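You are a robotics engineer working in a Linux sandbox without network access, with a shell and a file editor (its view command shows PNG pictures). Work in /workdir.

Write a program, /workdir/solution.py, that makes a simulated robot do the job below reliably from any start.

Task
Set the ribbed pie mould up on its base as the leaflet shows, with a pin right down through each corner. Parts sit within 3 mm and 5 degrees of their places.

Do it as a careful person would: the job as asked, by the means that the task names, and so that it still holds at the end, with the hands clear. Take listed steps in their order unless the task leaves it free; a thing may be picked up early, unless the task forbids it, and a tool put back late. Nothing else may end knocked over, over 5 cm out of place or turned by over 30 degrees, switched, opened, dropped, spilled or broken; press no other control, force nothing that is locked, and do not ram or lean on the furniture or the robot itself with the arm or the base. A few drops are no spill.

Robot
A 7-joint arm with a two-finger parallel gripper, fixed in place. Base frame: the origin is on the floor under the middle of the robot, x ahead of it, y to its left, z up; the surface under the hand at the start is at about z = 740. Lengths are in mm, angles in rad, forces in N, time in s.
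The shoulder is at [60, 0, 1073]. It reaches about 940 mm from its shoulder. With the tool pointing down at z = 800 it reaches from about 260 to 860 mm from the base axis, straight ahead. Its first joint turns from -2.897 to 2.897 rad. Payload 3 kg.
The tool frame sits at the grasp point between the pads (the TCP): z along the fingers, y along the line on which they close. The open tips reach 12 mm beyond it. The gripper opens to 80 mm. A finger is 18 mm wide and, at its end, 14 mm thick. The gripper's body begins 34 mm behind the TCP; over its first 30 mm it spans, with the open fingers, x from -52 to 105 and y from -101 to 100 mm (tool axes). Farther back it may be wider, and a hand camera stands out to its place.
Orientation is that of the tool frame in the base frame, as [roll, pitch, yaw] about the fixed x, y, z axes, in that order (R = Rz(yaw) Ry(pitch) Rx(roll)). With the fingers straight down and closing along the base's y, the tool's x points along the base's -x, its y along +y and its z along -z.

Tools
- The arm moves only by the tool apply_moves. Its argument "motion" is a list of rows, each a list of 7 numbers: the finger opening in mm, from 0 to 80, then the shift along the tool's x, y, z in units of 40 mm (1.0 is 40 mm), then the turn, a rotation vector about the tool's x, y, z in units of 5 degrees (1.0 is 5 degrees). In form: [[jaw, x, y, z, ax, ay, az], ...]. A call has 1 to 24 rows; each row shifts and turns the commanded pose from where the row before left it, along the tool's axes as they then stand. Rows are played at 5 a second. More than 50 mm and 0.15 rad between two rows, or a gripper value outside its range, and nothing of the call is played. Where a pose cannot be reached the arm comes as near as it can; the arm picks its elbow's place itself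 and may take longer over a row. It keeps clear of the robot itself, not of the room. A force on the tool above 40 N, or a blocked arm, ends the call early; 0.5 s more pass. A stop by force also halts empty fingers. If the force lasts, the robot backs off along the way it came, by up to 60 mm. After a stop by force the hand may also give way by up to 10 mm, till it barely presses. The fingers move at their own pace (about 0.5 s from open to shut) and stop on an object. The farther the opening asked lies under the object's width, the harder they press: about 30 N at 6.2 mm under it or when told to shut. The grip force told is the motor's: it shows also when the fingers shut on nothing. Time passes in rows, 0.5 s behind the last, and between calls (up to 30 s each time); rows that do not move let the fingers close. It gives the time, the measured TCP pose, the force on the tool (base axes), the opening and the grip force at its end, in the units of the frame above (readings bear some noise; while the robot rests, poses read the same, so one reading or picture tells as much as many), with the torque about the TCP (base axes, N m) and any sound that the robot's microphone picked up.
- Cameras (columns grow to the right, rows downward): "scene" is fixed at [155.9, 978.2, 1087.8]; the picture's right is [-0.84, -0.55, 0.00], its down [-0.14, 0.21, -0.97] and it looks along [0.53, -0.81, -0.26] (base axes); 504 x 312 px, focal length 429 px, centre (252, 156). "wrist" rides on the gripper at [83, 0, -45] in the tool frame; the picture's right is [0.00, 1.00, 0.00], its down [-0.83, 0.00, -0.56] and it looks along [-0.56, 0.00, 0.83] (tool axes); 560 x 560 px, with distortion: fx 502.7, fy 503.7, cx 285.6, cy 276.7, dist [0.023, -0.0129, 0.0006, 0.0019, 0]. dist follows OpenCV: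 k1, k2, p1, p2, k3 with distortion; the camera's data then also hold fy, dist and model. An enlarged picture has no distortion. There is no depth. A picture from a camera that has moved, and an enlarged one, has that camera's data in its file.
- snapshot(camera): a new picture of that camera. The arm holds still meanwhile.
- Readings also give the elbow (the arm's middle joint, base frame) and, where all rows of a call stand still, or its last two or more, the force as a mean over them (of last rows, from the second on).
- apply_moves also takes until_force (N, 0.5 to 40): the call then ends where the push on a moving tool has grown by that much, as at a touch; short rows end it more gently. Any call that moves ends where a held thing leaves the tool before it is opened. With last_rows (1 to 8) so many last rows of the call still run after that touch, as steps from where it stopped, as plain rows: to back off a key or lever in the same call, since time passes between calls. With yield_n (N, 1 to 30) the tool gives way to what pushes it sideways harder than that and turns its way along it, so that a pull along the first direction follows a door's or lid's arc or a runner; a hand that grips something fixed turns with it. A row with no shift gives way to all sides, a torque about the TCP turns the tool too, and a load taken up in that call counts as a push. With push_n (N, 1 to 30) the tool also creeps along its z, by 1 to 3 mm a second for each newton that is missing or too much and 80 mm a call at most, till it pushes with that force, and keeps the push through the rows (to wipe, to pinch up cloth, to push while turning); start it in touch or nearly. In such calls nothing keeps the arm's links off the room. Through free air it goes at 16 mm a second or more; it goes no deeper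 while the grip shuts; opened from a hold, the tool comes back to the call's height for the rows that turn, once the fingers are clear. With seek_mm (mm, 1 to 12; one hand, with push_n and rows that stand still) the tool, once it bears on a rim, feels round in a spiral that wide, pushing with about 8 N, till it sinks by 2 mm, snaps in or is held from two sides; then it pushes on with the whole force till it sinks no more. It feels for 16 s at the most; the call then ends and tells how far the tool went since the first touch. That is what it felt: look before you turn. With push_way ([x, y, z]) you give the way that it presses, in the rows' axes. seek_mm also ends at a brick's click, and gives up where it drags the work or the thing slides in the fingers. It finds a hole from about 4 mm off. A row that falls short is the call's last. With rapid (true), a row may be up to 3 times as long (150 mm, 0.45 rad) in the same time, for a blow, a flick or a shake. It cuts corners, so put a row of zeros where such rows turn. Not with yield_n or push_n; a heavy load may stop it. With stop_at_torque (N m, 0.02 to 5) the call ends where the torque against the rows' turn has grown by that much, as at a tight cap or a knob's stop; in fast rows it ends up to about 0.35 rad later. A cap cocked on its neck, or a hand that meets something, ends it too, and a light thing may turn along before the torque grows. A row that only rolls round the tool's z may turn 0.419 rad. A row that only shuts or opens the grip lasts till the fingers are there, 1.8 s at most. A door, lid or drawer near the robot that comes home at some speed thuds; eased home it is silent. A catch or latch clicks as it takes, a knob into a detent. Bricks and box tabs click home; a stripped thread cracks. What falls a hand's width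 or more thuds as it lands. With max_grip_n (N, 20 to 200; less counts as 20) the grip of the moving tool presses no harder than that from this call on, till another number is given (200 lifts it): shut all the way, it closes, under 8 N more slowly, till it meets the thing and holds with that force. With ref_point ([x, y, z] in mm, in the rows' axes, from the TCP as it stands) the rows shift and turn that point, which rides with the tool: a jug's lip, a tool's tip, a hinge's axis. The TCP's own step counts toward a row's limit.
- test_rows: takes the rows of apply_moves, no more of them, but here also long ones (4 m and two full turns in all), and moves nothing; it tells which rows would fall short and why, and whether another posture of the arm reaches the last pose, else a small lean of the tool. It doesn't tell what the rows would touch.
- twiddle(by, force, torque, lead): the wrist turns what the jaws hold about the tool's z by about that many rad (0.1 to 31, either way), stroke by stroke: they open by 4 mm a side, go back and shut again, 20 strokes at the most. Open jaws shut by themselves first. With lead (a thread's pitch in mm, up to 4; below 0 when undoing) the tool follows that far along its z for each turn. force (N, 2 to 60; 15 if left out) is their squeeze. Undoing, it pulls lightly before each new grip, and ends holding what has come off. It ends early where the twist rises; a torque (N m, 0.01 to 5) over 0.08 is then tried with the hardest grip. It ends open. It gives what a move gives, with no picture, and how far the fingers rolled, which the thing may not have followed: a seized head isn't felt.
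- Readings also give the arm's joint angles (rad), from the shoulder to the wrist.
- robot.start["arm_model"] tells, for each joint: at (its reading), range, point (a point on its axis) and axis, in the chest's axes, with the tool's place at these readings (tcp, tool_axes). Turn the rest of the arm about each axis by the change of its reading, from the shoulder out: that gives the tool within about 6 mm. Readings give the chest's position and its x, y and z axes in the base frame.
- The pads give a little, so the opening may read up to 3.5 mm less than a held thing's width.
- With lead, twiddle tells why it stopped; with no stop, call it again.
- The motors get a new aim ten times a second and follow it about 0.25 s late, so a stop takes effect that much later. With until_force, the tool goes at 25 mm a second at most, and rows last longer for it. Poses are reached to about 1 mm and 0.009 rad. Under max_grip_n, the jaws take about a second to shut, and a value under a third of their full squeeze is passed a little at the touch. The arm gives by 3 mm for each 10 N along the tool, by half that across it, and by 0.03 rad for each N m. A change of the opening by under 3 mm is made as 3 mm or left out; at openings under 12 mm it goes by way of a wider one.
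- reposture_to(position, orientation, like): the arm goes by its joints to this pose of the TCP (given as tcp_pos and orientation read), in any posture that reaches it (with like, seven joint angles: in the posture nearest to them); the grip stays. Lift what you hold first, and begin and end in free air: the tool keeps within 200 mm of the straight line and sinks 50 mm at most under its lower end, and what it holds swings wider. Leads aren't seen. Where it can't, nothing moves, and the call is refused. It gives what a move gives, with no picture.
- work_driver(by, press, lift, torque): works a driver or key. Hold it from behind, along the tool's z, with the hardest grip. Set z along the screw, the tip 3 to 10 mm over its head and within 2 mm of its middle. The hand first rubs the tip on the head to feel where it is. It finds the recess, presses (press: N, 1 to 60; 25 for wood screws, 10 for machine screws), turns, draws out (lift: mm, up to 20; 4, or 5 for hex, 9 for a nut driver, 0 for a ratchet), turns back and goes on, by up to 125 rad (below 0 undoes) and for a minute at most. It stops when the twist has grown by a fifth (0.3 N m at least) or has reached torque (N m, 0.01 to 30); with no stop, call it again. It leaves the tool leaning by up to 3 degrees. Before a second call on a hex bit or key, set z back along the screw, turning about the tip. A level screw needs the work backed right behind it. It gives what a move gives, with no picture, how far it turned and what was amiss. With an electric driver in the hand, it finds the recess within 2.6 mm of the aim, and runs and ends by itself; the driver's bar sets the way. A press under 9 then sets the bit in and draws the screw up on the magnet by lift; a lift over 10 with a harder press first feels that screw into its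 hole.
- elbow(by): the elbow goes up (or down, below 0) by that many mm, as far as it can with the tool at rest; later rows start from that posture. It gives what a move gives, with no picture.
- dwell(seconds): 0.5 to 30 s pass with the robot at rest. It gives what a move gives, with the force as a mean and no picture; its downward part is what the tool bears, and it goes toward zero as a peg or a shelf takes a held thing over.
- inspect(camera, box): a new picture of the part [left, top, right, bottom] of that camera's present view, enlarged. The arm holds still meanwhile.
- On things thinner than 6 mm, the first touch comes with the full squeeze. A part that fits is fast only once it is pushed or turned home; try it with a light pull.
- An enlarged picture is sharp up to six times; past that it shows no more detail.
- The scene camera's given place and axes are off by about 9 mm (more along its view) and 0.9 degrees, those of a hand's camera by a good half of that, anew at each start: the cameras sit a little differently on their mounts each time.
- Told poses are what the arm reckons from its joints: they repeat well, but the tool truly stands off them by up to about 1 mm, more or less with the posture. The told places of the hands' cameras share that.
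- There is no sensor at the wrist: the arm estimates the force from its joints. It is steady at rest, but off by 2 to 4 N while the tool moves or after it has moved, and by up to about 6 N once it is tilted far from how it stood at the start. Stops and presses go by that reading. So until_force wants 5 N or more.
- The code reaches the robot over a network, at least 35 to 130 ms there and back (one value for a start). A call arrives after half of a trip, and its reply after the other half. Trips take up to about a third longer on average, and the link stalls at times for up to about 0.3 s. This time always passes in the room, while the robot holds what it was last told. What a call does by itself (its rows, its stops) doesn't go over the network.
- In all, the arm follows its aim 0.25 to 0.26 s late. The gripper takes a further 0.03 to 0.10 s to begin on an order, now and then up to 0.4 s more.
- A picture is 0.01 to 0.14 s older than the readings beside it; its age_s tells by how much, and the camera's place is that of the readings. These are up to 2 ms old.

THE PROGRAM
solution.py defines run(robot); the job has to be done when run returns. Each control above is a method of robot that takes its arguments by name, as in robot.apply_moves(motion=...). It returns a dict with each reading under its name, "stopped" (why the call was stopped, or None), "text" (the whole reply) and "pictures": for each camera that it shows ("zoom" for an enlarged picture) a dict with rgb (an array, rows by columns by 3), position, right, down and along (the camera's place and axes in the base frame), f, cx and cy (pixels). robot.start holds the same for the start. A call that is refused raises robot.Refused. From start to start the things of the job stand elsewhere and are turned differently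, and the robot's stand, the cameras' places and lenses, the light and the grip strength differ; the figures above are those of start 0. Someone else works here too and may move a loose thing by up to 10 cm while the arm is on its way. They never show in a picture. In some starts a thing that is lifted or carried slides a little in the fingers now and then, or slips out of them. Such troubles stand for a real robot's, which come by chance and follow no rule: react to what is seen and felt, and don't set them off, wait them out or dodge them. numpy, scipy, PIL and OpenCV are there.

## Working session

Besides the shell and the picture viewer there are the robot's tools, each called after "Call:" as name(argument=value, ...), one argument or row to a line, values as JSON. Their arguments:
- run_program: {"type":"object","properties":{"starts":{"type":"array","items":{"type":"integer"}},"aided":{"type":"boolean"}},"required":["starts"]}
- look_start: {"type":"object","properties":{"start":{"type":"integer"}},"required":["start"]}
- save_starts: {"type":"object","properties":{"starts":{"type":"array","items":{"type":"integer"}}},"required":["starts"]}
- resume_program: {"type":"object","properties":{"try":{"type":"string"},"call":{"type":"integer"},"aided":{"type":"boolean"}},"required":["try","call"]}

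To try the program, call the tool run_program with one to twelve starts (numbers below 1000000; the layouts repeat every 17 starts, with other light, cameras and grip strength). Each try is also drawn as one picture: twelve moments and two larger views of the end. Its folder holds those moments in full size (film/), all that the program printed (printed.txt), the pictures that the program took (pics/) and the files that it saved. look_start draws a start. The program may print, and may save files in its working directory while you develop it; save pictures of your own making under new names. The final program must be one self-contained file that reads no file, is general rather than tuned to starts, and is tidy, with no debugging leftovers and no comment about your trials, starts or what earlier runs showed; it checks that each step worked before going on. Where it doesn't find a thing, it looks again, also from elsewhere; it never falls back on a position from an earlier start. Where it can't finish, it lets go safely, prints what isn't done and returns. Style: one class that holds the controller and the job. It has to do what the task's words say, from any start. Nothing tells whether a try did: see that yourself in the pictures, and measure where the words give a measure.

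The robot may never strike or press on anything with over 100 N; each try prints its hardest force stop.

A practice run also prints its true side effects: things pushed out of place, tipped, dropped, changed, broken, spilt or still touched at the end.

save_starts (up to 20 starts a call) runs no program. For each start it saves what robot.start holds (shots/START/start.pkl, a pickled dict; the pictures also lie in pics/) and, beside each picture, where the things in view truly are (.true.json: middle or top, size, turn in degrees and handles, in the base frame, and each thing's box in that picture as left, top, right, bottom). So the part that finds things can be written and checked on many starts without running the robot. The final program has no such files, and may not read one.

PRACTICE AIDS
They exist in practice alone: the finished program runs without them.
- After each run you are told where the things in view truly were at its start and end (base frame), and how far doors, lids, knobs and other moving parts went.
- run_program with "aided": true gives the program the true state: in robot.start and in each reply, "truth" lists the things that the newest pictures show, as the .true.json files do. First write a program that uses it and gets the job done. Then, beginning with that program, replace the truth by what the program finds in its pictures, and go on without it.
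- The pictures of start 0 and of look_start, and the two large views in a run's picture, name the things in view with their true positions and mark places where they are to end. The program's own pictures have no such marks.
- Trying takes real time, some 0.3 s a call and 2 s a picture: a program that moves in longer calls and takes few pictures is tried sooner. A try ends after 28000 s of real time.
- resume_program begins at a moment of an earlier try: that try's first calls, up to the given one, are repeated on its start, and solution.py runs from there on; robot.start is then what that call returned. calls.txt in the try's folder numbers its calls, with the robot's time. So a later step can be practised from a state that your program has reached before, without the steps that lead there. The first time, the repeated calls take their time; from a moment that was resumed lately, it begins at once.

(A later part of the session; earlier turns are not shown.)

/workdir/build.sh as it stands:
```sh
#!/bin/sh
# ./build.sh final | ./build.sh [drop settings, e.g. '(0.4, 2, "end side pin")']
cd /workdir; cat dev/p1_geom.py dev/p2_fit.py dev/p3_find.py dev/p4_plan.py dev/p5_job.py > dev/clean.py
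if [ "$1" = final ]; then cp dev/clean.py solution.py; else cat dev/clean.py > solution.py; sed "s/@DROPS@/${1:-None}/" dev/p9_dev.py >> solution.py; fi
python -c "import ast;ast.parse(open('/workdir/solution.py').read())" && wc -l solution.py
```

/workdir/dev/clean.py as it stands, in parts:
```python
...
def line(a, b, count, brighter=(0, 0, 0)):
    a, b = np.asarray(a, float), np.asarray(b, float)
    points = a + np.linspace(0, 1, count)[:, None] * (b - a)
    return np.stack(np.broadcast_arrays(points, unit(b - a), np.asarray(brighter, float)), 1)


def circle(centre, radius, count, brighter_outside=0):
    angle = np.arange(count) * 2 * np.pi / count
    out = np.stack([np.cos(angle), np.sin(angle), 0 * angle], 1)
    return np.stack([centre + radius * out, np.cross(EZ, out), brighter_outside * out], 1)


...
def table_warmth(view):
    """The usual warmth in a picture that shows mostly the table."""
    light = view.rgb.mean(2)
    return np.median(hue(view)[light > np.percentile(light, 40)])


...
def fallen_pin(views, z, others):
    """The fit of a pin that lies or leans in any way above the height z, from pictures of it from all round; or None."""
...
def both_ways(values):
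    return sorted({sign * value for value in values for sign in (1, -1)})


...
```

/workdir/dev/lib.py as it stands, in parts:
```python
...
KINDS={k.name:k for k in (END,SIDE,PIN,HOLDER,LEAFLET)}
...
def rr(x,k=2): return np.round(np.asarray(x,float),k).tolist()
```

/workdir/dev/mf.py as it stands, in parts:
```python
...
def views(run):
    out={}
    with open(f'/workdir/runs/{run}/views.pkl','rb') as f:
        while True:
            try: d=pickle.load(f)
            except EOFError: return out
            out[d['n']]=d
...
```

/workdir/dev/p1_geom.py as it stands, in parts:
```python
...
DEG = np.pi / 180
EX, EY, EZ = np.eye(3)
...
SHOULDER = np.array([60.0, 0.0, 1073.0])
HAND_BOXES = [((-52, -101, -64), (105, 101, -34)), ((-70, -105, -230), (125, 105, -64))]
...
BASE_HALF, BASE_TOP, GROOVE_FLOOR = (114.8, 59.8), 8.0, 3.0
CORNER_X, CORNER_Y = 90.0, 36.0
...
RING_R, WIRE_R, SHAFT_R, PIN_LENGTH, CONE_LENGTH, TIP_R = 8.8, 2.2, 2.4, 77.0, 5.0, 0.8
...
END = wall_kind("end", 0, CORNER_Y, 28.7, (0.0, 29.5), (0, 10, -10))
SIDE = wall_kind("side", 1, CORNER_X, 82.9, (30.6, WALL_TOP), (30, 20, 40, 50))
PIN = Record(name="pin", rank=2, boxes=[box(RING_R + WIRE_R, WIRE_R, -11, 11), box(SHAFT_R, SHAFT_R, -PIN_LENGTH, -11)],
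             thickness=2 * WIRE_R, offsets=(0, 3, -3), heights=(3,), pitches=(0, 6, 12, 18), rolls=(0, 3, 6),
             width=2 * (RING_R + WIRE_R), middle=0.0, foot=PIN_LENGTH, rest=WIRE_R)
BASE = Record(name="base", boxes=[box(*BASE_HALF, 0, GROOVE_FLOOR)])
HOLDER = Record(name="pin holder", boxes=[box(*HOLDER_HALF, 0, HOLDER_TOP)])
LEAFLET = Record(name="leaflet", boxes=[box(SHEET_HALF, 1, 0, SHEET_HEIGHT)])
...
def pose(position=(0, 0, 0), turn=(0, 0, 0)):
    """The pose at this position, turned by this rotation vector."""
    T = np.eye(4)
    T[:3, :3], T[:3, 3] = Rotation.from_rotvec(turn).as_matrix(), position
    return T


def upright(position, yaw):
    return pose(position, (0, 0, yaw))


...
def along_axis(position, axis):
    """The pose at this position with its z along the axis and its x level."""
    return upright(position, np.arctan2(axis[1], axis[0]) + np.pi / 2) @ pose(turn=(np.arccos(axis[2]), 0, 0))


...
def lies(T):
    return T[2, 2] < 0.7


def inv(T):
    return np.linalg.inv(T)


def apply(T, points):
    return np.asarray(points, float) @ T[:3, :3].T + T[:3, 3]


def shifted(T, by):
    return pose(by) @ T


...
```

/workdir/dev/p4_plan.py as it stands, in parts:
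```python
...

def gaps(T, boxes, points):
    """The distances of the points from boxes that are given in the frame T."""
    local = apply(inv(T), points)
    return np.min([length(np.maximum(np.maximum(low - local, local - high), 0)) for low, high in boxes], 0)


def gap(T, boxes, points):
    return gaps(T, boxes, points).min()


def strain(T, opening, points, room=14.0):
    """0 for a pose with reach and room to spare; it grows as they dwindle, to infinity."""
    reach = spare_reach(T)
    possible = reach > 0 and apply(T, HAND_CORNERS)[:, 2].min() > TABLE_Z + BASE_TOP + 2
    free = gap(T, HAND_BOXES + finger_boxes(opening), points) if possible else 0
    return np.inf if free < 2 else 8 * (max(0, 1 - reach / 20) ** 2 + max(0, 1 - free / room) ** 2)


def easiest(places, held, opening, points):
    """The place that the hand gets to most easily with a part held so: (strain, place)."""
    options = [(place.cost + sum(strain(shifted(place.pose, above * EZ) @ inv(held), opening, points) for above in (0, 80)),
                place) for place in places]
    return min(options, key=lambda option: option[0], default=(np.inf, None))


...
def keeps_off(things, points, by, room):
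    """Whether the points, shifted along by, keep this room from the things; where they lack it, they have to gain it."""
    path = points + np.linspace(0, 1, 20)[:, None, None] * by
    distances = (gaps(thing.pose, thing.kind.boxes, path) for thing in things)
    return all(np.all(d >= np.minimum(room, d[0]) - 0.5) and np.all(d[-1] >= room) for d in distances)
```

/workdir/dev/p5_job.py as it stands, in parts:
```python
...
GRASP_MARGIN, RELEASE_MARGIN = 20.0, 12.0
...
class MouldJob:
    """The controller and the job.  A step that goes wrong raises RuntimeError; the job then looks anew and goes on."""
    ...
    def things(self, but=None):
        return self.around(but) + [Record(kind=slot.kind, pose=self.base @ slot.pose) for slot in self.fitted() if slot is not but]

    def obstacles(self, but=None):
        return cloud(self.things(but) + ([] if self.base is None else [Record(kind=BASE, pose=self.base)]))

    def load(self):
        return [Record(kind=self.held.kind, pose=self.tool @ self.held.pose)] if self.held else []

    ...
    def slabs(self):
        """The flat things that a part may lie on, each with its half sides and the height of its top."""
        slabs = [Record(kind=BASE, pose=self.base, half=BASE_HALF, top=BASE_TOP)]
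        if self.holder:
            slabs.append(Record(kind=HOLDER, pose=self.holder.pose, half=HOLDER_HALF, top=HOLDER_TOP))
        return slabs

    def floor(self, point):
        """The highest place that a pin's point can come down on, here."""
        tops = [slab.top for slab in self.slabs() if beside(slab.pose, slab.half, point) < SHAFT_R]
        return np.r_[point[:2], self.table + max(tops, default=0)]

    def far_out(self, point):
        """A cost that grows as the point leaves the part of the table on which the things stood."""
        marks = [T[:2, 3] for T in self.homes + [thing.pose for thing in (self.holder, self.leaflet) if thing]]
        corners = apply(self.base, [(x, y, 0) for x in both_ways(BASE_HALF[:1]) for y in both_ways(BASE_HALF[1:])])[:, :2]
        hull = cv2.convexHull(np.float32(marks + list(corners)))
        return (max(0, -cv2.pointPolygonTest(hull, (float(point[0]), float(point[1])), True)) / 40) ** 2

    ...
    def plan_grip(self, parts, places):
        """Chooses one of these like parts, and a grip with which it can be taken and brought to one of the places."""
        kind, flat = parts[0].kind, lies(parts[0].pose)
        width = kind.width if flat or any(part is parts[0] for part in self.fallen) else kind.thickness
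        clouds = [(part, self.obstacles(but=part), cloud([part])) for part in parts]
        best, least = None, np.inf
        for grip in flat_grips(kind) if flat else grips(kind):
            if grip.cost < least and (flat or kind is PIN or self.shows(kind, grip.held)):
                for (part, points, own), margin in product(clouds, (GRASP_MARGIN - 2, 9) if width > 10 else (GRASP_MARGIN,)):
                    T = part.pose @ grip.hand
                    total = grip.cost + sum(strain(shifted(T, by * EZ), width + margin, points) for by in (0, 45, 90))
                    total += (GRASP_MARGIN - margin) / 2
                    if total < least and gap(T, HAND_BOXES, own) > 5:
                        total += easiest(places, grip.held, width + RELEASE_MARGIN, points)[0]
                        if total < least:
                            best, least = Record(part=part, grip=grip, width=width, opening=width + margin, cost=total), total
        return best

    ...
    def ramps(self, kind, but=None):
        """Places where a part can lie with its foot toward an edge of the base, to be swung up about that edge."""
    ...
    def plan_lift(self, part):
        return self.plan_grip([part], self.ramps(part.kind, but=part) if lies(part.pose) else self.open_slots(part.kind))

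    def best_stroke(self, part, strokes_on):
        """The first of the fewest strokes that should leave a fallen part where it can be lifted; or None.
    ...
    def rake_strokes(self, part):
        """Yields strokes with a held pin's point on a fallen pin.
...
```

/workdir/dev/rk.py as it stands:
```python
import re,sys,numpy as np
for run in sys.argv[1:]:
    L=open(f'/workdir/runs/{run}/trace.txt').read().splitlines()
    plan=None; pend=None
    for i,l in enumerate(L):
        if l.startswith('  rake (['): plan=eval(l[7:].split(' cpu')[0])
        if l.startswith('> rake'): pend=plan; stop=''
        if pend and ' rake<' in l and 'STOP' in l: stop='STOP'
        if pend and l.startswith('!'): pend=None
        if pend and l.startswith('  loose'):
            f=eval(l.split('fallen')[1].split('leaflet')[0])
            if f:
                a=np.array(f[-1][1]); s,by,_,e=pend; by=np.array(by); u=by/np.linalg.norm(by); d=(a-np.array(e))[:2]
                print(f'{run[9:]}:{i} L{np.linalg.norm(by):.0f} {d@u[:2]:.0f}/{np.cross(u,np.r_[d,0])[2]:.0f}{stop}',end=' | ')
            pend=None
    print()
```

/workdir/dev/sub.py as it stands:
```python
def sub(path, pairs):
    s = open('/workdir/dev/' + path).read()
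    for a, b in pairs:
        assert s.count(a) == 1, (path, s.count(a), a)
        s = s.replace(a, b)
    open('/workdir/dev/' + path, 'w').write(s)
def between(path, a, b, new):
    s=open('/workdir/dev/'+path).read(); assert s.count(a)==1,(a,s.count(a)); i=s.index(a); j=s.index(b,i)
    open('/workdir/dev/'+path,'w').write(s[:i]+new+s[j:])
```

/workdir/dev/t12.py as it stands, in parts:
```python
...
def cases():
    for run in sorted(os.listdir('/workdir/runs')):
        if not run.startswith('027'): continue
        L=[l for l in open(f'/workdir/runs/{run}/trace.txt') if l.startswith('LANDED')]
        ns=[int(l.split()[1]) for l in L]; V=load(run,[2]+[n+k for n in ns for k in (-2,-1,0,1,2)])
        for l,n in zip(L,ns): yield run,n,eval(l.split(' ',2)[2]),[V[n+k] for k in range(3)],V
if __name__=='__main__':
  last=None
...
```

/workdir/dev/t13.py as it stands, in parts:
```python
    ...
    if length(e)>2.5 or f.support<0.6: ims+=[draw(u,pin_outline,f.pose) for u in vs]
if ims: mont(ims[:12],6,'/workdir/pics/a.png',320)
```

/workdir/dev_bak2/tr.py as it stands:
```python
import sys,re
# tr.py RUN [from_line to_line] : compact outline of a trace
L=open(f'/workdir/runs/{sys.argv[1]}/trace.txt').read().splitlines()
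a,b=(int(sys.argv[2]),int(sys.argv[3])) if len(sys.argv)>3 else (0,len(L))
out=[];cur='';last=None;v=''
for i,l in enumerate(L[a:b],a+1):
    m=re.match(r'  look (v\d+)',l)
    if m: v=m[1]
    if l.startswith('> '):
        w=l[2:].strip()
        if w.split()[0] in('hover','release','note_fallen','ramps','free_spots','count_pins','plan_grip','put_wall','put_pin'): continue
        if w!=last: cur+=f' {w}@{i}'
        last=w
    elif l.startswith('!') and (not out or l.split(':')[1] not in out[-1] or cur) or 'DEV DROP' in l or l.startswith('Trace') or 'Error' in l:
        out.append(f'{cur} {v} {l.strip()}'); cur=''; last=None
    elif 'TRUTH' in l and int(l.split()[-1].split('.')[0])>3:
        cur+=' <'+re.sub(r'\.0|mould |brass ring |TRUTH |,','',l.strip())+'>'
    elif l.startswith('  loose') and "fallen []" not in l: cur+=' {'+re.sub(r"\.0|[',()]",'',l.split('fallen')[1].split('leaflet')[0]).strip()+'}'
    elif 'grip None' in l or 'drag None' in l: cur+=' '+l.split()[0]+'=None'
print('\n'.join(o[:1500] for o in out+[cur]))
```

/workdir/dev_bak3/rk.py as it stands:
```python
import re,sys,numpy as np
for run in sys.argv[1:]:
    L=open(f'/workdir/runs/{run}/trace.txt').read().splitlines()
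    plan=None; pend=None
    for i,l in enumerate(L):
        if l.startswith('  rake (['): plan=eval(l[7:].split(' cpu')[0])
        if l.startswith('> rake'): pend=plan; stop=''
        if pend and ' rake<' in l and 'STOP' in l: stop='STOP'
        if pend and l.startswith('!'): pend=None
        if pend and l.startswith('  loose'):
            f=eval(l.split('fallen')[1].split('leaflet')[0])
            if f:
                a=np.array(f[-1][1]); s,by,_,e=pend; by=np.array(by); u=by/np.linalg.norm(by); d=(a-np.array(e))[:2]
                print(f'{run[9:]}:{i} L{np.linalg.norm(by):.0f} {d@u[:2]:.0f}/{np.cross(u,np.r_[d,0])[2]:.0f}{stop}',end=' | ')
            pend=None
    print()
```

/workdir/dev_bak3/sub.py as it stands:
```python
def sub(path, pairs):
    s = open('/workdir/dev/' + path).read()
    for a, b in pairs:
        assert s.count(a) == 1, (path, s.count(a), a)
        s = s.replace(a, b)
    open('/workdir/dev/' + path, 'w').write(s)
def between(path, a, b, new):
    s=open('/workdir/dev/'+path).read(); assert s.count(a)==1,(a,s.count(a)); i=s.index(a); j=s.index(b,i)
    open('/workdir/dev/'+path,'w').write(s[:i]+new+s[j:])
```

```bash
cd /workdir/dev && cat > t17.py <<'EOF'
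# cache the landing cases as job states
from t12 import *
exec(open('/workdir/dev/p5_job.py').read())
known={}; out=[]
for run,n,x,vs,V in cases():
    for v in vs: v.warmth=table_warmth(V[2]); v.load=[]
    v=vs[0]
    sl=[(k,p) for k,p in zip(['end']*2+['side']*2+['pin']*4,v.slots) if p is not None]
    th=[Record(kind=KINDS[k],pose=T) for k,T in v.things]
    oth=[t for t in th if t.kind in (HOLDER,LEAFLET,PIN)]+[Record(kind=KINDS[k],pose=v.base@p) for k,p in sl]+known.setdefault(run,[])
    if x['tilt']<5:
        known[run].append(Record(kind=PIN,pose=upright(np.array(x['centre'])+33*EZ,x['yaw']*DEG))); continue
    f=fallen_pin(vs,v.base[2,3],oth); known[run].append(Record(kind=PIN,pose=f.pose))
    T=along_axis(f.pose[:3,3],f.pose[:3,2]); T=T if lies(T) else T@upright((0,0,0),np.pi/2)
    out.append(dict(name=f'{run[9:]}/{n}',base=v.base,slots=v.slots,things=v.things,homes=[T for u in V.values() for k,T in u.things if k in('end','side')],pin=T))
pickle.dump(out,open('landings.pkl','wb'))
EOF
python t17.py; cat lib.py | head -12; cat > t16.py <<'EOF'
# offline: what rescue would do for the recorded landings; draws a plan of those named
from lib import *
exec(open('/workdir/dev/p5_job.py').read())
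def job(c):
    J=MouldJob.__new__(MouldJob); J.base=c['base']; J.table=J.base[2,3]; J.held=None; J.fallen=[]; J.strokes=[]
    J.slots=[Record(kind=kind, place=upright(at, yaw), pose=None) for kind, at, yaw in ([(END, (x_, 0, GROOVE_FLOOR), np.pi / 2) for x_ in (-CORNER_X, CORNER_X)]+ [(SIDE, (0, y, GROOVE_FLOOR), 0) for y in (-CORNER_Y, CORNER_Y)]+ [(PIN, (x_, y, GROOVE_FLOOR + PIN_LENGTH), 0) for x_ in (-CORNER_X, CORNER_X) for y in (-CORNER_Y, CORNER_Y)])]
    for s,p in zip(J.slots,c['slots']): s.pose=p
    th=[Record(kind=KINDS[k],pose=T) for k,T in c['things']]
    J.holder=[t for t in th if t.kind is HOLDER][0]; J.leaflet=([t for t in th if t.kind is LEAFLET]+[None])[0]; J.loose=[t for t in th if t.kind is PIN]
    J.homes=c['homes'] or [J.base]
    return J
def px(p): return np.int32(np.c_[(750-p[:,1])*0.5,(1100-p[:,0])*0.5])
if __name__=='__main__':
  ims=[]
  for c in pickle.load(open('landings.pkl','rb')):
    if sys.argv[1:] and c['name'] not in sys.argv[1:]: continue
    J=job(c); part=Record(kind=PIN,pose=c['pin']); J.fallen=[part]; out=[]; t=time.time()
    im=np.full((420,480,3),255,np.uint8)
    for q in px(J.obstacles(but=part)): cv2.circle(im,tuple(q),1,(90,90,90),-1)
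    for q in px(np.array([T[:3,3] for T in J.homes])): cv2.circle(im,tuple(q),4,(0,160,0),1)
    for r in J.ramps(PIN,but=part): cv2.circle(im,tuple(px(r.pose[None,:3,3])[0]),2,(0,0,255),-1)
    cv2.circle(im,tuple(px(SHOULDER[None])[0]),400,(200,200,200)); cv2.putText(im,c['name'],(5,15),0,0.5,(0,0,0))
    for k in range(7):
        a,b=px(apply(part.pose,[(0,0,0),(0,0,-77)])); col=(255,0,0) if k==0 else (255,160,0); cv2.line(im,tuple(a),tuple(b),col,2); cv2.circle(im,tuple(a),5,col,2)
        if J.plan_lift(part): out.append('LIFT'); break
        b=J.best_stroke(part,J.rake_strokes)
        if not b: out.append('NONE'); break
        J.strokes.append(b); part=Record(kind=PIN,pose=b.end); part.pose[2,3]=J.floor(b.end[:3,3])[2]+2.2; J.fallen=[part]; out.append('s')
    print(c['name'],''.join(out),rr(time.time()-t,0),end=' | '); ims.append(im)
  if sys.argv[1:]: cv2.imwrite('/workdir/pics/a.png',np.vstack([np.hstack((ims+[ims[0]*0]*2)[i:i+3]) for i in range(0,len(ims),3)])[...,::-1])
EOF
python t16.py 19/70 21/53 30/62 34/52 38/64 19/61
```

```text
import sys,time,pickle,glob,re;sys.path.insert(0,'/workdir/dev')
for _f in ('p1_geom','p2_fit','p3_find','p4_plan'): exec(open(f'/workdir/dev/{_f}.py').read())
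from mont import mont
from mf import views as _views
KINDS={k.name:k for k in (END,SIDE,PIN,HOLDER,LEAFLET)}
def load(run,ns=None):
    V={}
    for n,d in _views(run).items():
        if ns is None or n in ns:
            v=Record(**d); v.rgb=cv2.imdecode(d['png'],1).astype(np.float32); V[n]=v
    return V
def draw(v,outline,T,im=None,col=(255,0,255)):
19/61 ssssLIFT 39.0 | 19/70 NONE 22.0 | 21/53 NONE 0.0 | 30/62 NONE 10.0 | 34/52 NONE 2.0 | 38/64 sssssLIFT 69.0 | 
```

View /workdir/pics/a.png

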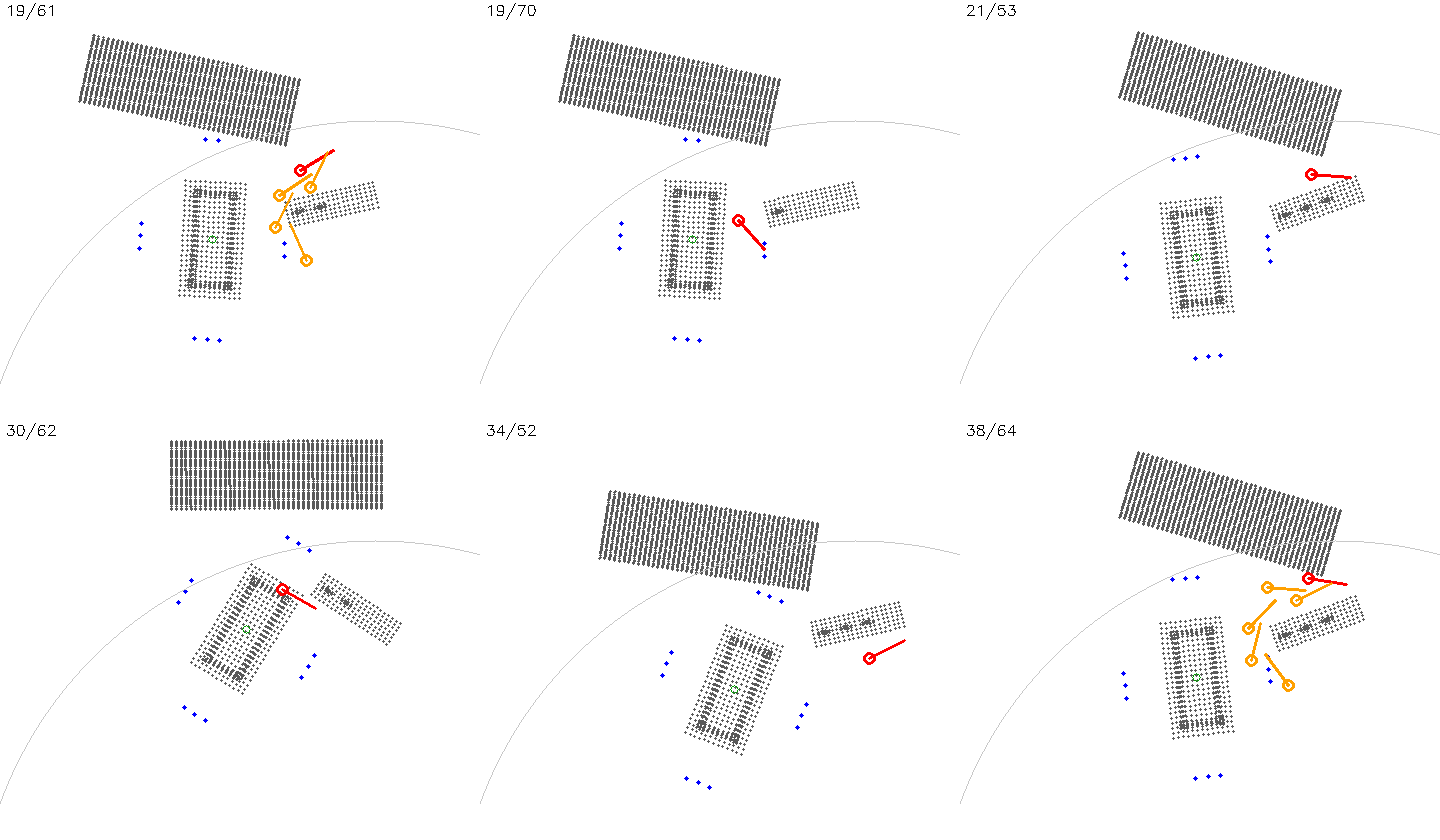

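```bash
cd /workdir/dev && python - <<'EOF'
from lib import *
L=pickle.load(open('landings.pkl','rb')); H={}
for c in L:
    s=c['name'].split('/')[0]
    if s not in H:
        V=_views(f'027_start{s}') if False else __import__('mf').views(f'027_start{s}')
        H[s]=next([T for k,T in d['things'] if k in('end','side')] for n,d in sorted(V.items()) if any(k=='side' for k,T in d['things']))
    c['homes']=H[s]
pickle.dump(L,open('landings.pkl','wb')); print({k:len(v) for k,v in H.items()})
exec(open('/workdir/dev/sub.py').read())
between('p5_job.py',"        marks = [T[:2, 3] for T in self.homes","        return (max(0, -cv2.pointPolygonTest",
'''        marks = [T[:3, 3] for T in self.homes + [thing.pose for thing in [self.leaflet] if thing]]
        marks += [apply(slab.pose, (x, y, 0)) for slab in self.slabs() for x, y in product(*(both_ways([h]) for h in slab.half))]
        hull = cv2.convexHull(np.float32(marks)[:, :2].copy())
''')
EOF
python t16.py 19/70 21/53 30/62 34/52 38/64 19/61; python -m cProfile -s tottime t16.py 19/61 | head -16
```

```text
{'17': 4, '19': 4, '21': 4, '23': 4, '30': 4, '31': 4, '34': 4, '35': 4, '36': 4, '38': 4}
19/61 ssssLIFT 44.0 | 19/70 sssLIFT 22.0 | 21/53 NONE 0.0 | 30/62 ssssLIFT 21.0 | 34/52 sLIFT 1.0 | 38/64 sssssLIFT 72.0 | 19/61 ssssLIFT 59.0 |          16959680 function calls (16936132 primitive calls) in 59.407 seconds

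   Ordered by: internal time

   ncalls  tottime  percall  cumtime  percall filename:lineno(function)
   810212   20.465    0.000   20.465    0.000 {method 'reduce' of 'numpy.ufunc' objects}
    92757   16.843    0.000   45.128    0.000 <string>:48(gaps)
   533468    4.276    0.000   24.124    0.000 _linalg.py:2623(norm)
   178138    2.059    0.000    2.147    0.000 <string>:112(apply)
   151059    1.548    0.000    2.074    0.000 <string>:69(pose)
   111009    0.861    0.000    1.835    0.000 _linalg.py:557(inv)
    44468    0.778    0.000    1.103    0.000 _index_tricks_impl.py:344(__getitem__)
    35358    0.727    0.000    6.860    0.000 <string>:27(spare_reach)
    35478    0.717    0.000    2.271    0.000 numeric.py:1556(cross)
   533468    0.590    0.000   24.789    0.000 <string>:132(length)
   212868    0.550    0.000    0.838    0.000 numeric.py:1420(normalize_axis_tuple)
```

View /workdir/pics/a.png

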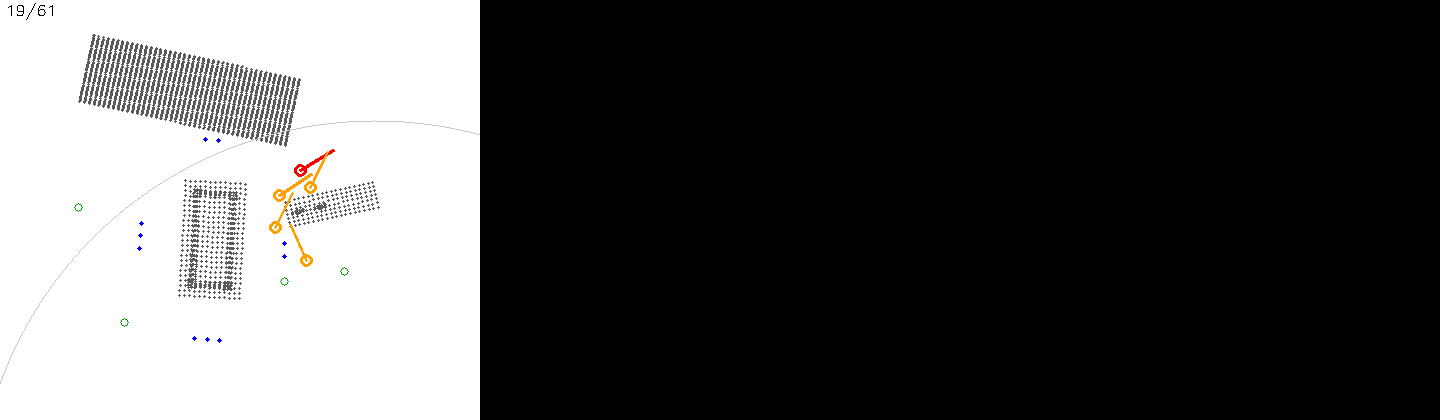

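```bash
cd /workdir/dev && python - <<'EOF'
exec(open('/workdir/dev/sub.py').read())
between('p4_plan.py','def gaps(T, boxes','def gap(T','''def gaps(T, boxes, points):
    """The distances of the points from boxes that are given in the frame T."""
    local = np.ascontiguousarray(apply(inv(T), points).T)
    squares = [sum((axis - axis.clip(a, b)) ** 2 for axis, a, b in zip(local, low, high)) for low, high in boxes]
    return np.sqrt(np.min(squares, 0)).T


''')
sub('p5_job.py',[('''                    total = grip.cost + sum(strain(shifted(T, by * EZ), width + margin, points) for by in (0, 45, 90))
                    total += (GRASP_MARGIN - margin) / 2
                    if total < least and gap(T, HAND_BOXES, own) > 5:
                        total += easiest(''','''                    total = grip.cost + (GRASP_MARGIN - margin) / 2 + strain(T, width + margin, points)
                    if total < least and gap(T, HAND_BOXES, own) > 5:
                        total += sum(strain(shifted(T, by * EZ), width + margin, points) for by in (45, 90))
                        total += easiest(''')])
EOF
python t16.py 19/61; python - <<'EOF'
from t16 import *
c=[c for c in pickle.load(open('landings.pkl','rb')) if c['name']=='21/53'][0]
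J=job(c); part=Record(kind=PIN,pose=c['pin']); J.fallen=[part]
print(part.pose.round(2), J.table)
fences = J.things(but=part) + [Record(kind=BASE, pose=J.base)]
for s in J.rake_strokes(part):
    print(rr(s.start,0),rr(s.by,0),round(J.far_out(s.end[:3,3]),1),[[f.kind.name for f in fences if not keeps_off([f],at,s.by,room)] for at,room in s.moved])
EOF
```

```text
19/61 ssssLIFT 12.0 | [[-1.0000e+00  0.0000e+00  7.0000e-02  7.5098e+02]
 [ 7.0000e-02  2.0000e-02  1.0000e+00  4.6120e+01]
 [ 0.0000e+00  1.0000e+00 -2.0000e-02  7.4317e+02]
 [ 0.0000e+00  0.0000e+00  0.0000e+00  1.0000e+00]] 739.7897277045927
[758.0, 29.0, 740.0] [-40.0, 3.0, 0.0] 0.0 [['pin holder'], ['pin holder']]
[758.0, 29.0, 740.0] [-70.0, 5.0, 0.0] 0.0 [['pin holder'], ['pin', 'pin holder']]
[758.0, 29.0, 740.0] [-110.0, 8.0, 0.0] 0.0 [['pin holder'], ['pin', 'pin holder']]
[758.0, 29.0, 740.0] [-46.0, 20.0, 0.0] 0.0 [['pin holder'], ['pin holder']]
[758.0, 29.0, 740.0] [-82.0, 37.0, 0.0] 0.0 [['pin', 'pin holder'], ['pin holder']]
[758.0, 29.0, 740.0] [-47.0, 45.0, 0.0] 0.0 [['pin holder'], ['pin holder']]
[756.0, 6.0, 740.0] [-35.0, 2.0, 0.0] 0.0 [['pin holder'], ['pin holder']]
[754.0, -19.0, 740.0] [-35.0, 2.0, 0.0] 0.0 [['pin holder']]
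[755.0, 29.0, 740.0] [-40.0, 3.0, 0.0] 0.0 [['pin holder'], ['pin holder']]
[755.0, 29.0, 740.0] [-70.0, 5.0, 0.0] 0.0 [['pin holder'], ['pin', 'pin holder']]
[755.0, 29.0, 740.0] [-110.0, 8.0, 0.0] 0.0 [['pin holder'], ['pin', 'pin holder']]
[755.0, 29.0, 740.0] [-46.0, 20.0, 0.0] 0.0 [['pin holder'], ['pin holder']]
[755.0, 29.0, 740.0] [-82.0, 37.0, 0.0] 0.0 [['pin', 'pin holder'], ['pin holder']]
[755.0, 29.0, 740.0] [-47.0, 45.0, 0.0] 0.0 [['pin holder'], ['pin holder']]
[754.0, 6.0, 740.0] [-35.0, 2.0, 0.0] 0.0 [['pin holder'], ['pin holder']]
[752.0, -19.0, 740.0] [-35.0, 2.0, 0.0] 0.0 [['pin holder']]
[742.0, 30.0, 740.0] [40.0, -3.0, 0.0] 0.1 [[], ['leaflet']]
[742.0, 30.0, 740.0] [70.0, -5.0, 0.0] 1.0 [['leaflet'], ['leaflet']]
[742.0, 30.0, 740.0] [110.0, -8.0, 0.0] 3.9 [['leaflet'], ['leaflet']]
[742.0, 30.0, 740.0] [48.0, 14.0, 0.0] 0.1 [['leaflet'], ['leaflet']]
[742.0, 30.0, 740.0] [87.0, 25.0, 0.0] 1.3 [['leaflet'], ['leaflet']]
[742.0, 30.0, 740.0] [53.0, 38.0, 0.0] 0.1 [[], ['leaflet']]
[740.0, 7.0, 740.0] [35.0, -2.0, 0.0] 0.0 [[], ['leaflet']]
[744.0, 30.0, 740.0] [40.0, -3.0, 0.0] 0.1 [[], ['leaflet']]
[744.0, 30.0, 740.0] [70.0, -5.0, 0.0] 1.0 [['leaflet'], ['leaflet']]
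[744.0, 30.0, 740.0] [110.0, -8.0, 0.0] 3.9 [['leaflet'], ['leaflet']]
[744.0, 30.0, 740.0] [48.0, 14.0, 0.0] 0.1 [['leaflet'], ['leaflet']]
[744.0, 30.0, 740.0] [87.0, 25.0, 0.0] 1.3 [['leaflet'], ['leaflet']]
[744.0, 30.0, 740.0] [53.0, 38.0, 0.0] 0.1 [['leaflet'], ['leaflet']]
[743.0, 7.0, 740.0] [35.0, -2.0, 0.0] 0.0 [[], ['leaflet']]
```

```bash
cd /workdir/dev && python - <<'EOF'
exec(open('/workdir/dev/sub.py').read())
between('p5_job.py','RAKE_STROKES = [','\n\n\nclass','''RAKE_STROKES = [(17, 90, 22), (17, 90, 45), (17, 90, 70), (17, 90, 110), (17, 70, 50), (17, 70, 90), (17, 50, 35),
                (17, 50, 70), (17, 30, 60), (17, 30, 100), (40, 90, 35), (65, 90, 35)]''')
EOF
python t16.py; cd ..; ./build.sh '(0.55, 2, "pin")'
```

```text
17/61 sLIFT 0.0 | 17/70 ssLIFT 3.0 | 17/79 sLIFT 0.0 | 19/52 ssLIFT 2.0 | 19/61 sssLIFT 9.0 | 19/70 sssLIFT 8.0 | 19/79 sLIFT 0.0 | 21/53 sssLIFT 9.0 | 21/62 sLIFT 1.0 | 21/71 sssLIFT 8.0 | 23/87 sLIFT 0.0 | 23/96 sLIFT 1.0 | 23/105 NONE 0.0 | 23/114 sLIFT 0.0 | 30/53 sLIFT 1.0 | 30/62 ssssLIFT 11.0 | 30/71 ssLIFT 2.0 | 30/80 sLIFT 1.0 | 31/58 sLIFT 1.0 | 31/67 sLIFT 1.0 | 31/76 sLIFT 1.0 | 34/52 sLIFT 1.0 | 34/61 sLIFT 0.0 | 34/70 sLIFT 0.0 | 35/52 sLIFT 0.0 | 35/70 sssLIFT 9.0 | 36/52 sssLIFT 9.0 | 36/61 LIFT 1.0 | 36/70 sLIFT 1.0 | 36/79 LIFT 0.0 | 38/64 sssLIFT 9.0 | 38/73 sLIFT 1.0 | 38/87 ssLIFT 1.0 | 2048 solution.py
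```

Call:
run_program(
  starts=[0,1,2,13],
  aided=true,
)

```text
start 0: the program ran to its end; ended at 464 s after 284 calls; force stops 0; side effects: none; picture: runs/030_start0/film.png
truly, at the start (base frame, mm): mould base middle [560.0, 241.0, 744.0], turned -21.0 degrees; mould end middle [440.0, 73.0, 771.0], turned -92.0 degrees; mould side middle [533.0, 512.0, 771.0], turned -56.0 degrees; mould end middle [580.0, 19.0, 771.0], turned -94.0 degrees; mould side middle [705.0, 503.0, 771.0], turned -89.0 degrees; brass ring pin middle [675.0, 61.0, 790.0], turned -77.0 degrees; brass ring pin middle [686.0, 18.0, 790.0], turned -77.0 degrees; brass ring pin middle [695.0, -26.0, 790.0], turned -77.0 degrees; brass ring pin middle [706.0, -70.0, 790.0], turned -77.0 degrees
truly, at the end (base frame, mm): mould base middle [560.0, 241.0, 744.0], turned -21.0 degrees; mould end middle [476.0, 273.0, 774.0], turned 70.0 degrees; mould side middle [574.0, 275.0, 774.0], turned -21.0 degrees; mould end middle [645.0, 209.0, 774.0], turned 69.0 degrees; mould side middle [548.0, 207.0, 774.0], turned -21.0 degrees; brass ring pin middle [464.0, 240.0, 787.0], turned 159.0 degrees; brass ring pin middle [658.0, 243.0, 787.0], turned -21.0 degrees; brass ring pin middle [632.0, 176.0, 787.0], turned -21.0 degrees; brass ring pin middle [489.0, 307.0, 787.0], turned 159.0 degrees; pin holder middle [689.0, -4.0, 758.0], turned -77.0 degrees; leaflet middle [884.0, 286.0, 873.0], turned -99.0 degrees
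Setback: the pin slipped out of the fingers.
Setback: the pin slipped out of the fingers.
The mould is set up.
SCORE 8/8 worst [1.3, 1.0, 2.0]
dev drops 2

start 1: the program ran to its end; ended at 760 s after 417 calls; force stops 1, the hardest at 40 N; side effects: none; picture: runs/030_start1/film.png
truly, at the start (base frame, mm): mould base middle [619.0, 313.0, 744.0], turned -155.0 degrees; mould end middle [695.0, 57.0, 771.0], turned -92.0 degrees; mould side middle [533.0, 570.0, 771.0], turned -88.0 degrees; mould end middle [556.0, 115.0, 771.0], turned -51.0 degrees; mould side middle [677.0, 538.0, 771.0], turned -85.0 degrees; brass ring pin middle [810.0, 168.0, 790.0], turned -77.0 degrees; brass ring pin middle [821.0, 124.0, 790.0], turned -77.0 degrees; brass ring pin middle [830.0, 80.0, 790.0], turned -77.0 degrees; brass ring pin middle [841.0, 36.0, 790.0], turned -77.0 degrees
truly, at the end (base frame, mm): mould base middle [619.0, 313.0, 744.0], turned -155.0 degrees; mould end middle [537.0, 274.0, 774.0], turned -65.0 degrees; mould side middle [634.0, 280.0, 774.0], turned -155.0 degrees; mould end middle [700.0, 350.0, 774.0], turned 115.0 degrees; mould side middle [603.0, 345.0, 774.0], turned -155.0 degrees; brass ring pin middle [716.0, 318.0, 787.0], turned -155.0 degrees; brass ring pin middle [685.0, 383.0, 787.0], turned -155.0 degrees; brass ring pin middle [553.0, 242.0, 787.0], turned 24.0 degrees; brass ring pin middle [521.0, 308.0, 787.0], turned -156.0 degrees; pin holder middle [826.0, 101.0, 758.0], turned -76.0 degrees; leaflet middle [1056.0, 293.0, 873.0], turned -89.0 degrees
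Setback: the pin slipped out of the fingers.
Setback: the pin slipped out of the fingers.
The mould is set up.
SCORE 8/8 worst [1.3, 1.0, 2.0]
dev drops 2

start 2: the program ran to its end; ended at 572 s after 345 calls; force stops 0; side effects: none; picture: runs/030_start2/film.png
truly, at the start (base frame, mm): mould base middle [620.0, 324.0, 744.0], turned 177.0 degrees; mould end middle [536.0, 180.0, 771.0], turned -123.0 degrees; mould side middle [455.0, 500.0, 771.0], turned -54.0 degrees; mould end middle [555.0, 60.0, 771.0], turned -64.0 degrees; mould side middle [683.0, 592.0, 771.0], turned -113.0 degrees; brass ring pin middle [676.0, 153.0, 790.0], turned -78.0 degrees; brass ring pin middle [686.0, 109.0, 790.0], turned -78.0 degrees; brass ring pin middle [695.0, 65.0, 790.0], turned -78.0 degrees; brass ring pin middle [706.0, 22.0, 790.0], turned -78.0 degrees; pin holder middle [690.0, 86.0, 758.0], turned -78.0 degrees
truly, at the end (base frame, mm): mould base middle [619.0, 324.0, 744.0], turned 176.0 degrees; mould end middle [709.0, 318.0, 774.0], turned -95.0 degrees; mould side middle [622.0, 360.0, 774.0], turned -4.0 degrees; mould end middle [529.0, 329.0, 774.0], turned 86.0 degrees; mould side middle [616.0, 287.0, 774.0], turned -3.0 degrees; brass ring pin middle [706.0, 282.0, 787.0], turned -4.0 degrees; brass ring pin middle [526.0, 293.0, 787.0], turned -4.0 degrees; brass ring pin middle [532.0, 366.0, 787.0], turned -4.0 degrees; brass ring pin middle [712.0, 354.0, 787.0], turned 177.0 degrees; pin holder middle [690.0, 87.0, 758.0], turned -78.0 degrees; leaflet middle [943.0, 361.0, 873.0], turned -102.0 degrees
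Setback: the pin slipped out of the fingers.
The mould is set up.
SCORE 8/8 worst [1.5, 1.0, 2.0]
dev drops 1

start 13: the program ran to its end; ended at 802 s after 453 calls; force stops 0; side effects: none; picture: runs/030_start13/film.png
truly, at the start (base frame, mm): mould base middle [682.0, 258.0, 744.0], turned 149.0 degrees; mould end middle [481.0, 23.0, 771.0], turned -61.0 degrees; mould side middle [558.0, 534.0, 771.0], turned -89.0 degrees; mould end middle [582.0, 48.0, 771.0], turned -63.0 degrees; mould side middle [757.0, 496.0, 771.0], turned -58.0 degrees; brass ring pin middle [760.0, 95.0, 790.0], turned -123.0 degrees; brass ring pin middle [735.0, 57.0, 790.0], turned -123.0 degrees; brass ring pin middle [710.0, 20.0, 790.0], turned -123.0 degrees; brass ring pin middle [686.0, -18.0, 790.0], turned -123.0 degrees
truly, at the end (base frame, mm): mould base middle [683.0, 258.0, 744.0], turned 149.0 degrees; mould end middle [605.0, 304.0, 774.0], turned 59.0 degrees; mould side middle [702.0, 289.0, 774.0], turned -31.0 degrees; mould end middle [760.0, 211.0, 774.0], turned 58.0 degrees; mould side middle [664.0, 227.0, 774.0], turned 149.0 degrees; brass ring pin middle [779.0, 243.0, 787.0], turned -31.0 degrees; brass ring pin middle [587.0, 273.0, 787.0], turned 149.0 degrees; brass ring pin middle [625.0, 335.0, 787.0], turned 149.0 degrees; brass ring pin middle [741.0, 181.0, 787.0], turned 149.0 degrees; pin holder middle [722.0, 38.0, 758.0], turned -123.0 degrees; leaflet middle [1016.0, 195.0, 873.0], turned -90.0 degrees
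Setback: the pin slipped out of the fingers.
Setback: the pin slipped out of the fingers.
The mould is set up.
SCORE 8/8 worst [0.9, 1.0, 2.0]
dev drops 2
```

```bash
cd /workdir && cp -r dev dev_bak4; for s in 0 1 2 13; do echo "== $s"; python dev/tr.py 030_start$s | tail -n +2| cut -c1-900; done; grep -h -B1 "fit stand_up" runs/030*/trace.txt | cut -c1-150; grep -n -B12 -A5 "40 N\|above" runs/030_start1/trace.txt | cut -c1-220; python dev/rk.py 030_start0 030_start1 030_start2 030_start13
```

```text
== 0
 v63 ! hover: the pin slipped out of the fingers
 regroup@500 check@501 seek@521 pick pin@530 take@540 check@583 pick pin@603 take@613 v76 ** DEV DROP at row 0
 v76 ! take: the pin slipped out of the fingers
 regroup@630 check@631 seek@652 pick pin@661 take@671 check@719
== 1
 v51 ! hover: the pin slipped out of the fingers
 regroup@376 check@377 <pin [594 236 751] -107 77> seek@396 {[pin [561 233 759]]} grip=None rake pin@426 pick pin@427 take@438 v61 ** DEV DROP at row 5
 v61 ! rake: the pin slipped out of the fingers
 regroup@458 check@459 <pin [696 208 742] 89 90> {[pin [561 233 759]]} seek@478 {[pin [561 233 759] pin [664 209 741]]} grip=None rake pin@507 pick pin@508 take@518 <pin [599 224 745] -76 86> {[pin [664 209 741] pin [568 216 746]]} grip=None rake pin@571 <pin [698 150 742] 110 90> {[pin [568 216 746] pin [667 139 741]]} grip=None {[pin [667 139 741] pin [567 216 746]]} grip=None <pin [568 179 742] -39 90> {[pin [667 139 741] pin [547 154 741]]} check@723 stand_up@743 take@744 swing_up@762 <pin [573 393 794] 25 16> {[pin [547 154 741]]} check@807 stand_up@830 take@831 swing_up@850 check@894 pick pin@915 take@925 check@972
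== 2
 v70 ! hover: the pin slipped out of the fingers
 regroup@583 check@584 <pin [679 206 742] -51 90> seek@606 {[pin [705 227 742]]} grip=None rake pin@636 take_out@637 take@642 <pin [711 174 742] -121 90> {[pin [739 157 741]]} check@728 stand_up@756 take@757 swing_up@776 <pin [615 417 793] -4 16> check@821
== 13
 v49 ! hover: the pin slipped out of the fingers
 regroup@360 check@361 <pin [645 276 750] 19 90> seek@380 {[pin [635 306 750]]} grip=None rake=None take_out@410 take@415 set_aside@430 grip=None rake pin@451 pick pin@452 take@463 <pin [696 327 749] -35 99> {[pin [715 353 743]]} set_aside@516 stand_up@536 take@537 swing_up@557 <pin [561 340 794] 59 15> set_aside@568 let_go@571 seek@578 <pin [646 534 742] -47 90> {[pin [670 556 741]]} pick side@602 take@609 check@650 stand_up@667 take@668 v85 ** DEV DROP at row 7
 v85 ! stand_up: the pin slipped out of the fingers
 regroup@687 check@690 <pin [635 421 742] -107 90> seek@709 {[pin [666 411 742]]} grip=None rake pin@738 pick pin@739 take@749 <pin [656 431 742] -91 90> {[pin [689 430 741]]} check@830 stand_up@850 take@851 swing_up@870 <pin [642 174 794] 149 16> check@911 pick pin@929 take@939 check@984 pick pin@1004 take@1014 check@1058
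   inhand truth-est [9.2, -3.1, 3.0] tilt 16 yaw -0.1
   fit stand_up v93 pin_outline sup 0.95 n 121 d [0.1, -0.84, 0.44] [-2.71, -15.76, -0.31] eff 0.5
--
   inhand truth-est [9.6, -1.2, 3.4] tilt 16 yaw -1.5
   fit stand_up v99 pin_outline sup 0.89 n 121 d [0.08, -0.26, 0.65] [0.11, -15.62, 0.08] eff 0.2
--
   inhand truth-est [-8.6, -3.1, 2.6] tilt 15 yaw 0.3
   fit stand_up v71 pin_outline sup 0.98 n 123 d [0.13, -1.59, -0.64] [-0.87, 15.29, 0.04] eff 0.9
--
   inhand truth-est [8.6, -2.6, 3.4] tilt 16 yaw 0.2
   fit stand_up v105 pin_outline sup 0.96 n 123 d [0.05, -0.87, 0.06] [-0.51, -16.16, -0.02] eff 0.3
--
   inhand truth-est [8.4, -0.7, 1.9] tilt 16 yaw -0.3
   fit stand_up v90 pin_outline sup 0.93 n 114 d [-0.04, -1.0, 1.02] [0.04, -15.91, -0.03] eff 0.8

1:563 L110 -92/4STOP | 1:601 L70 -0/5 | 1:639 L70 -70/0STOP | 1:682 L70 -5/6 | 
2:691 L70 6/-16 | 
13:510 L90 1/-14 | 13:794 L35 -6/4 | 
```

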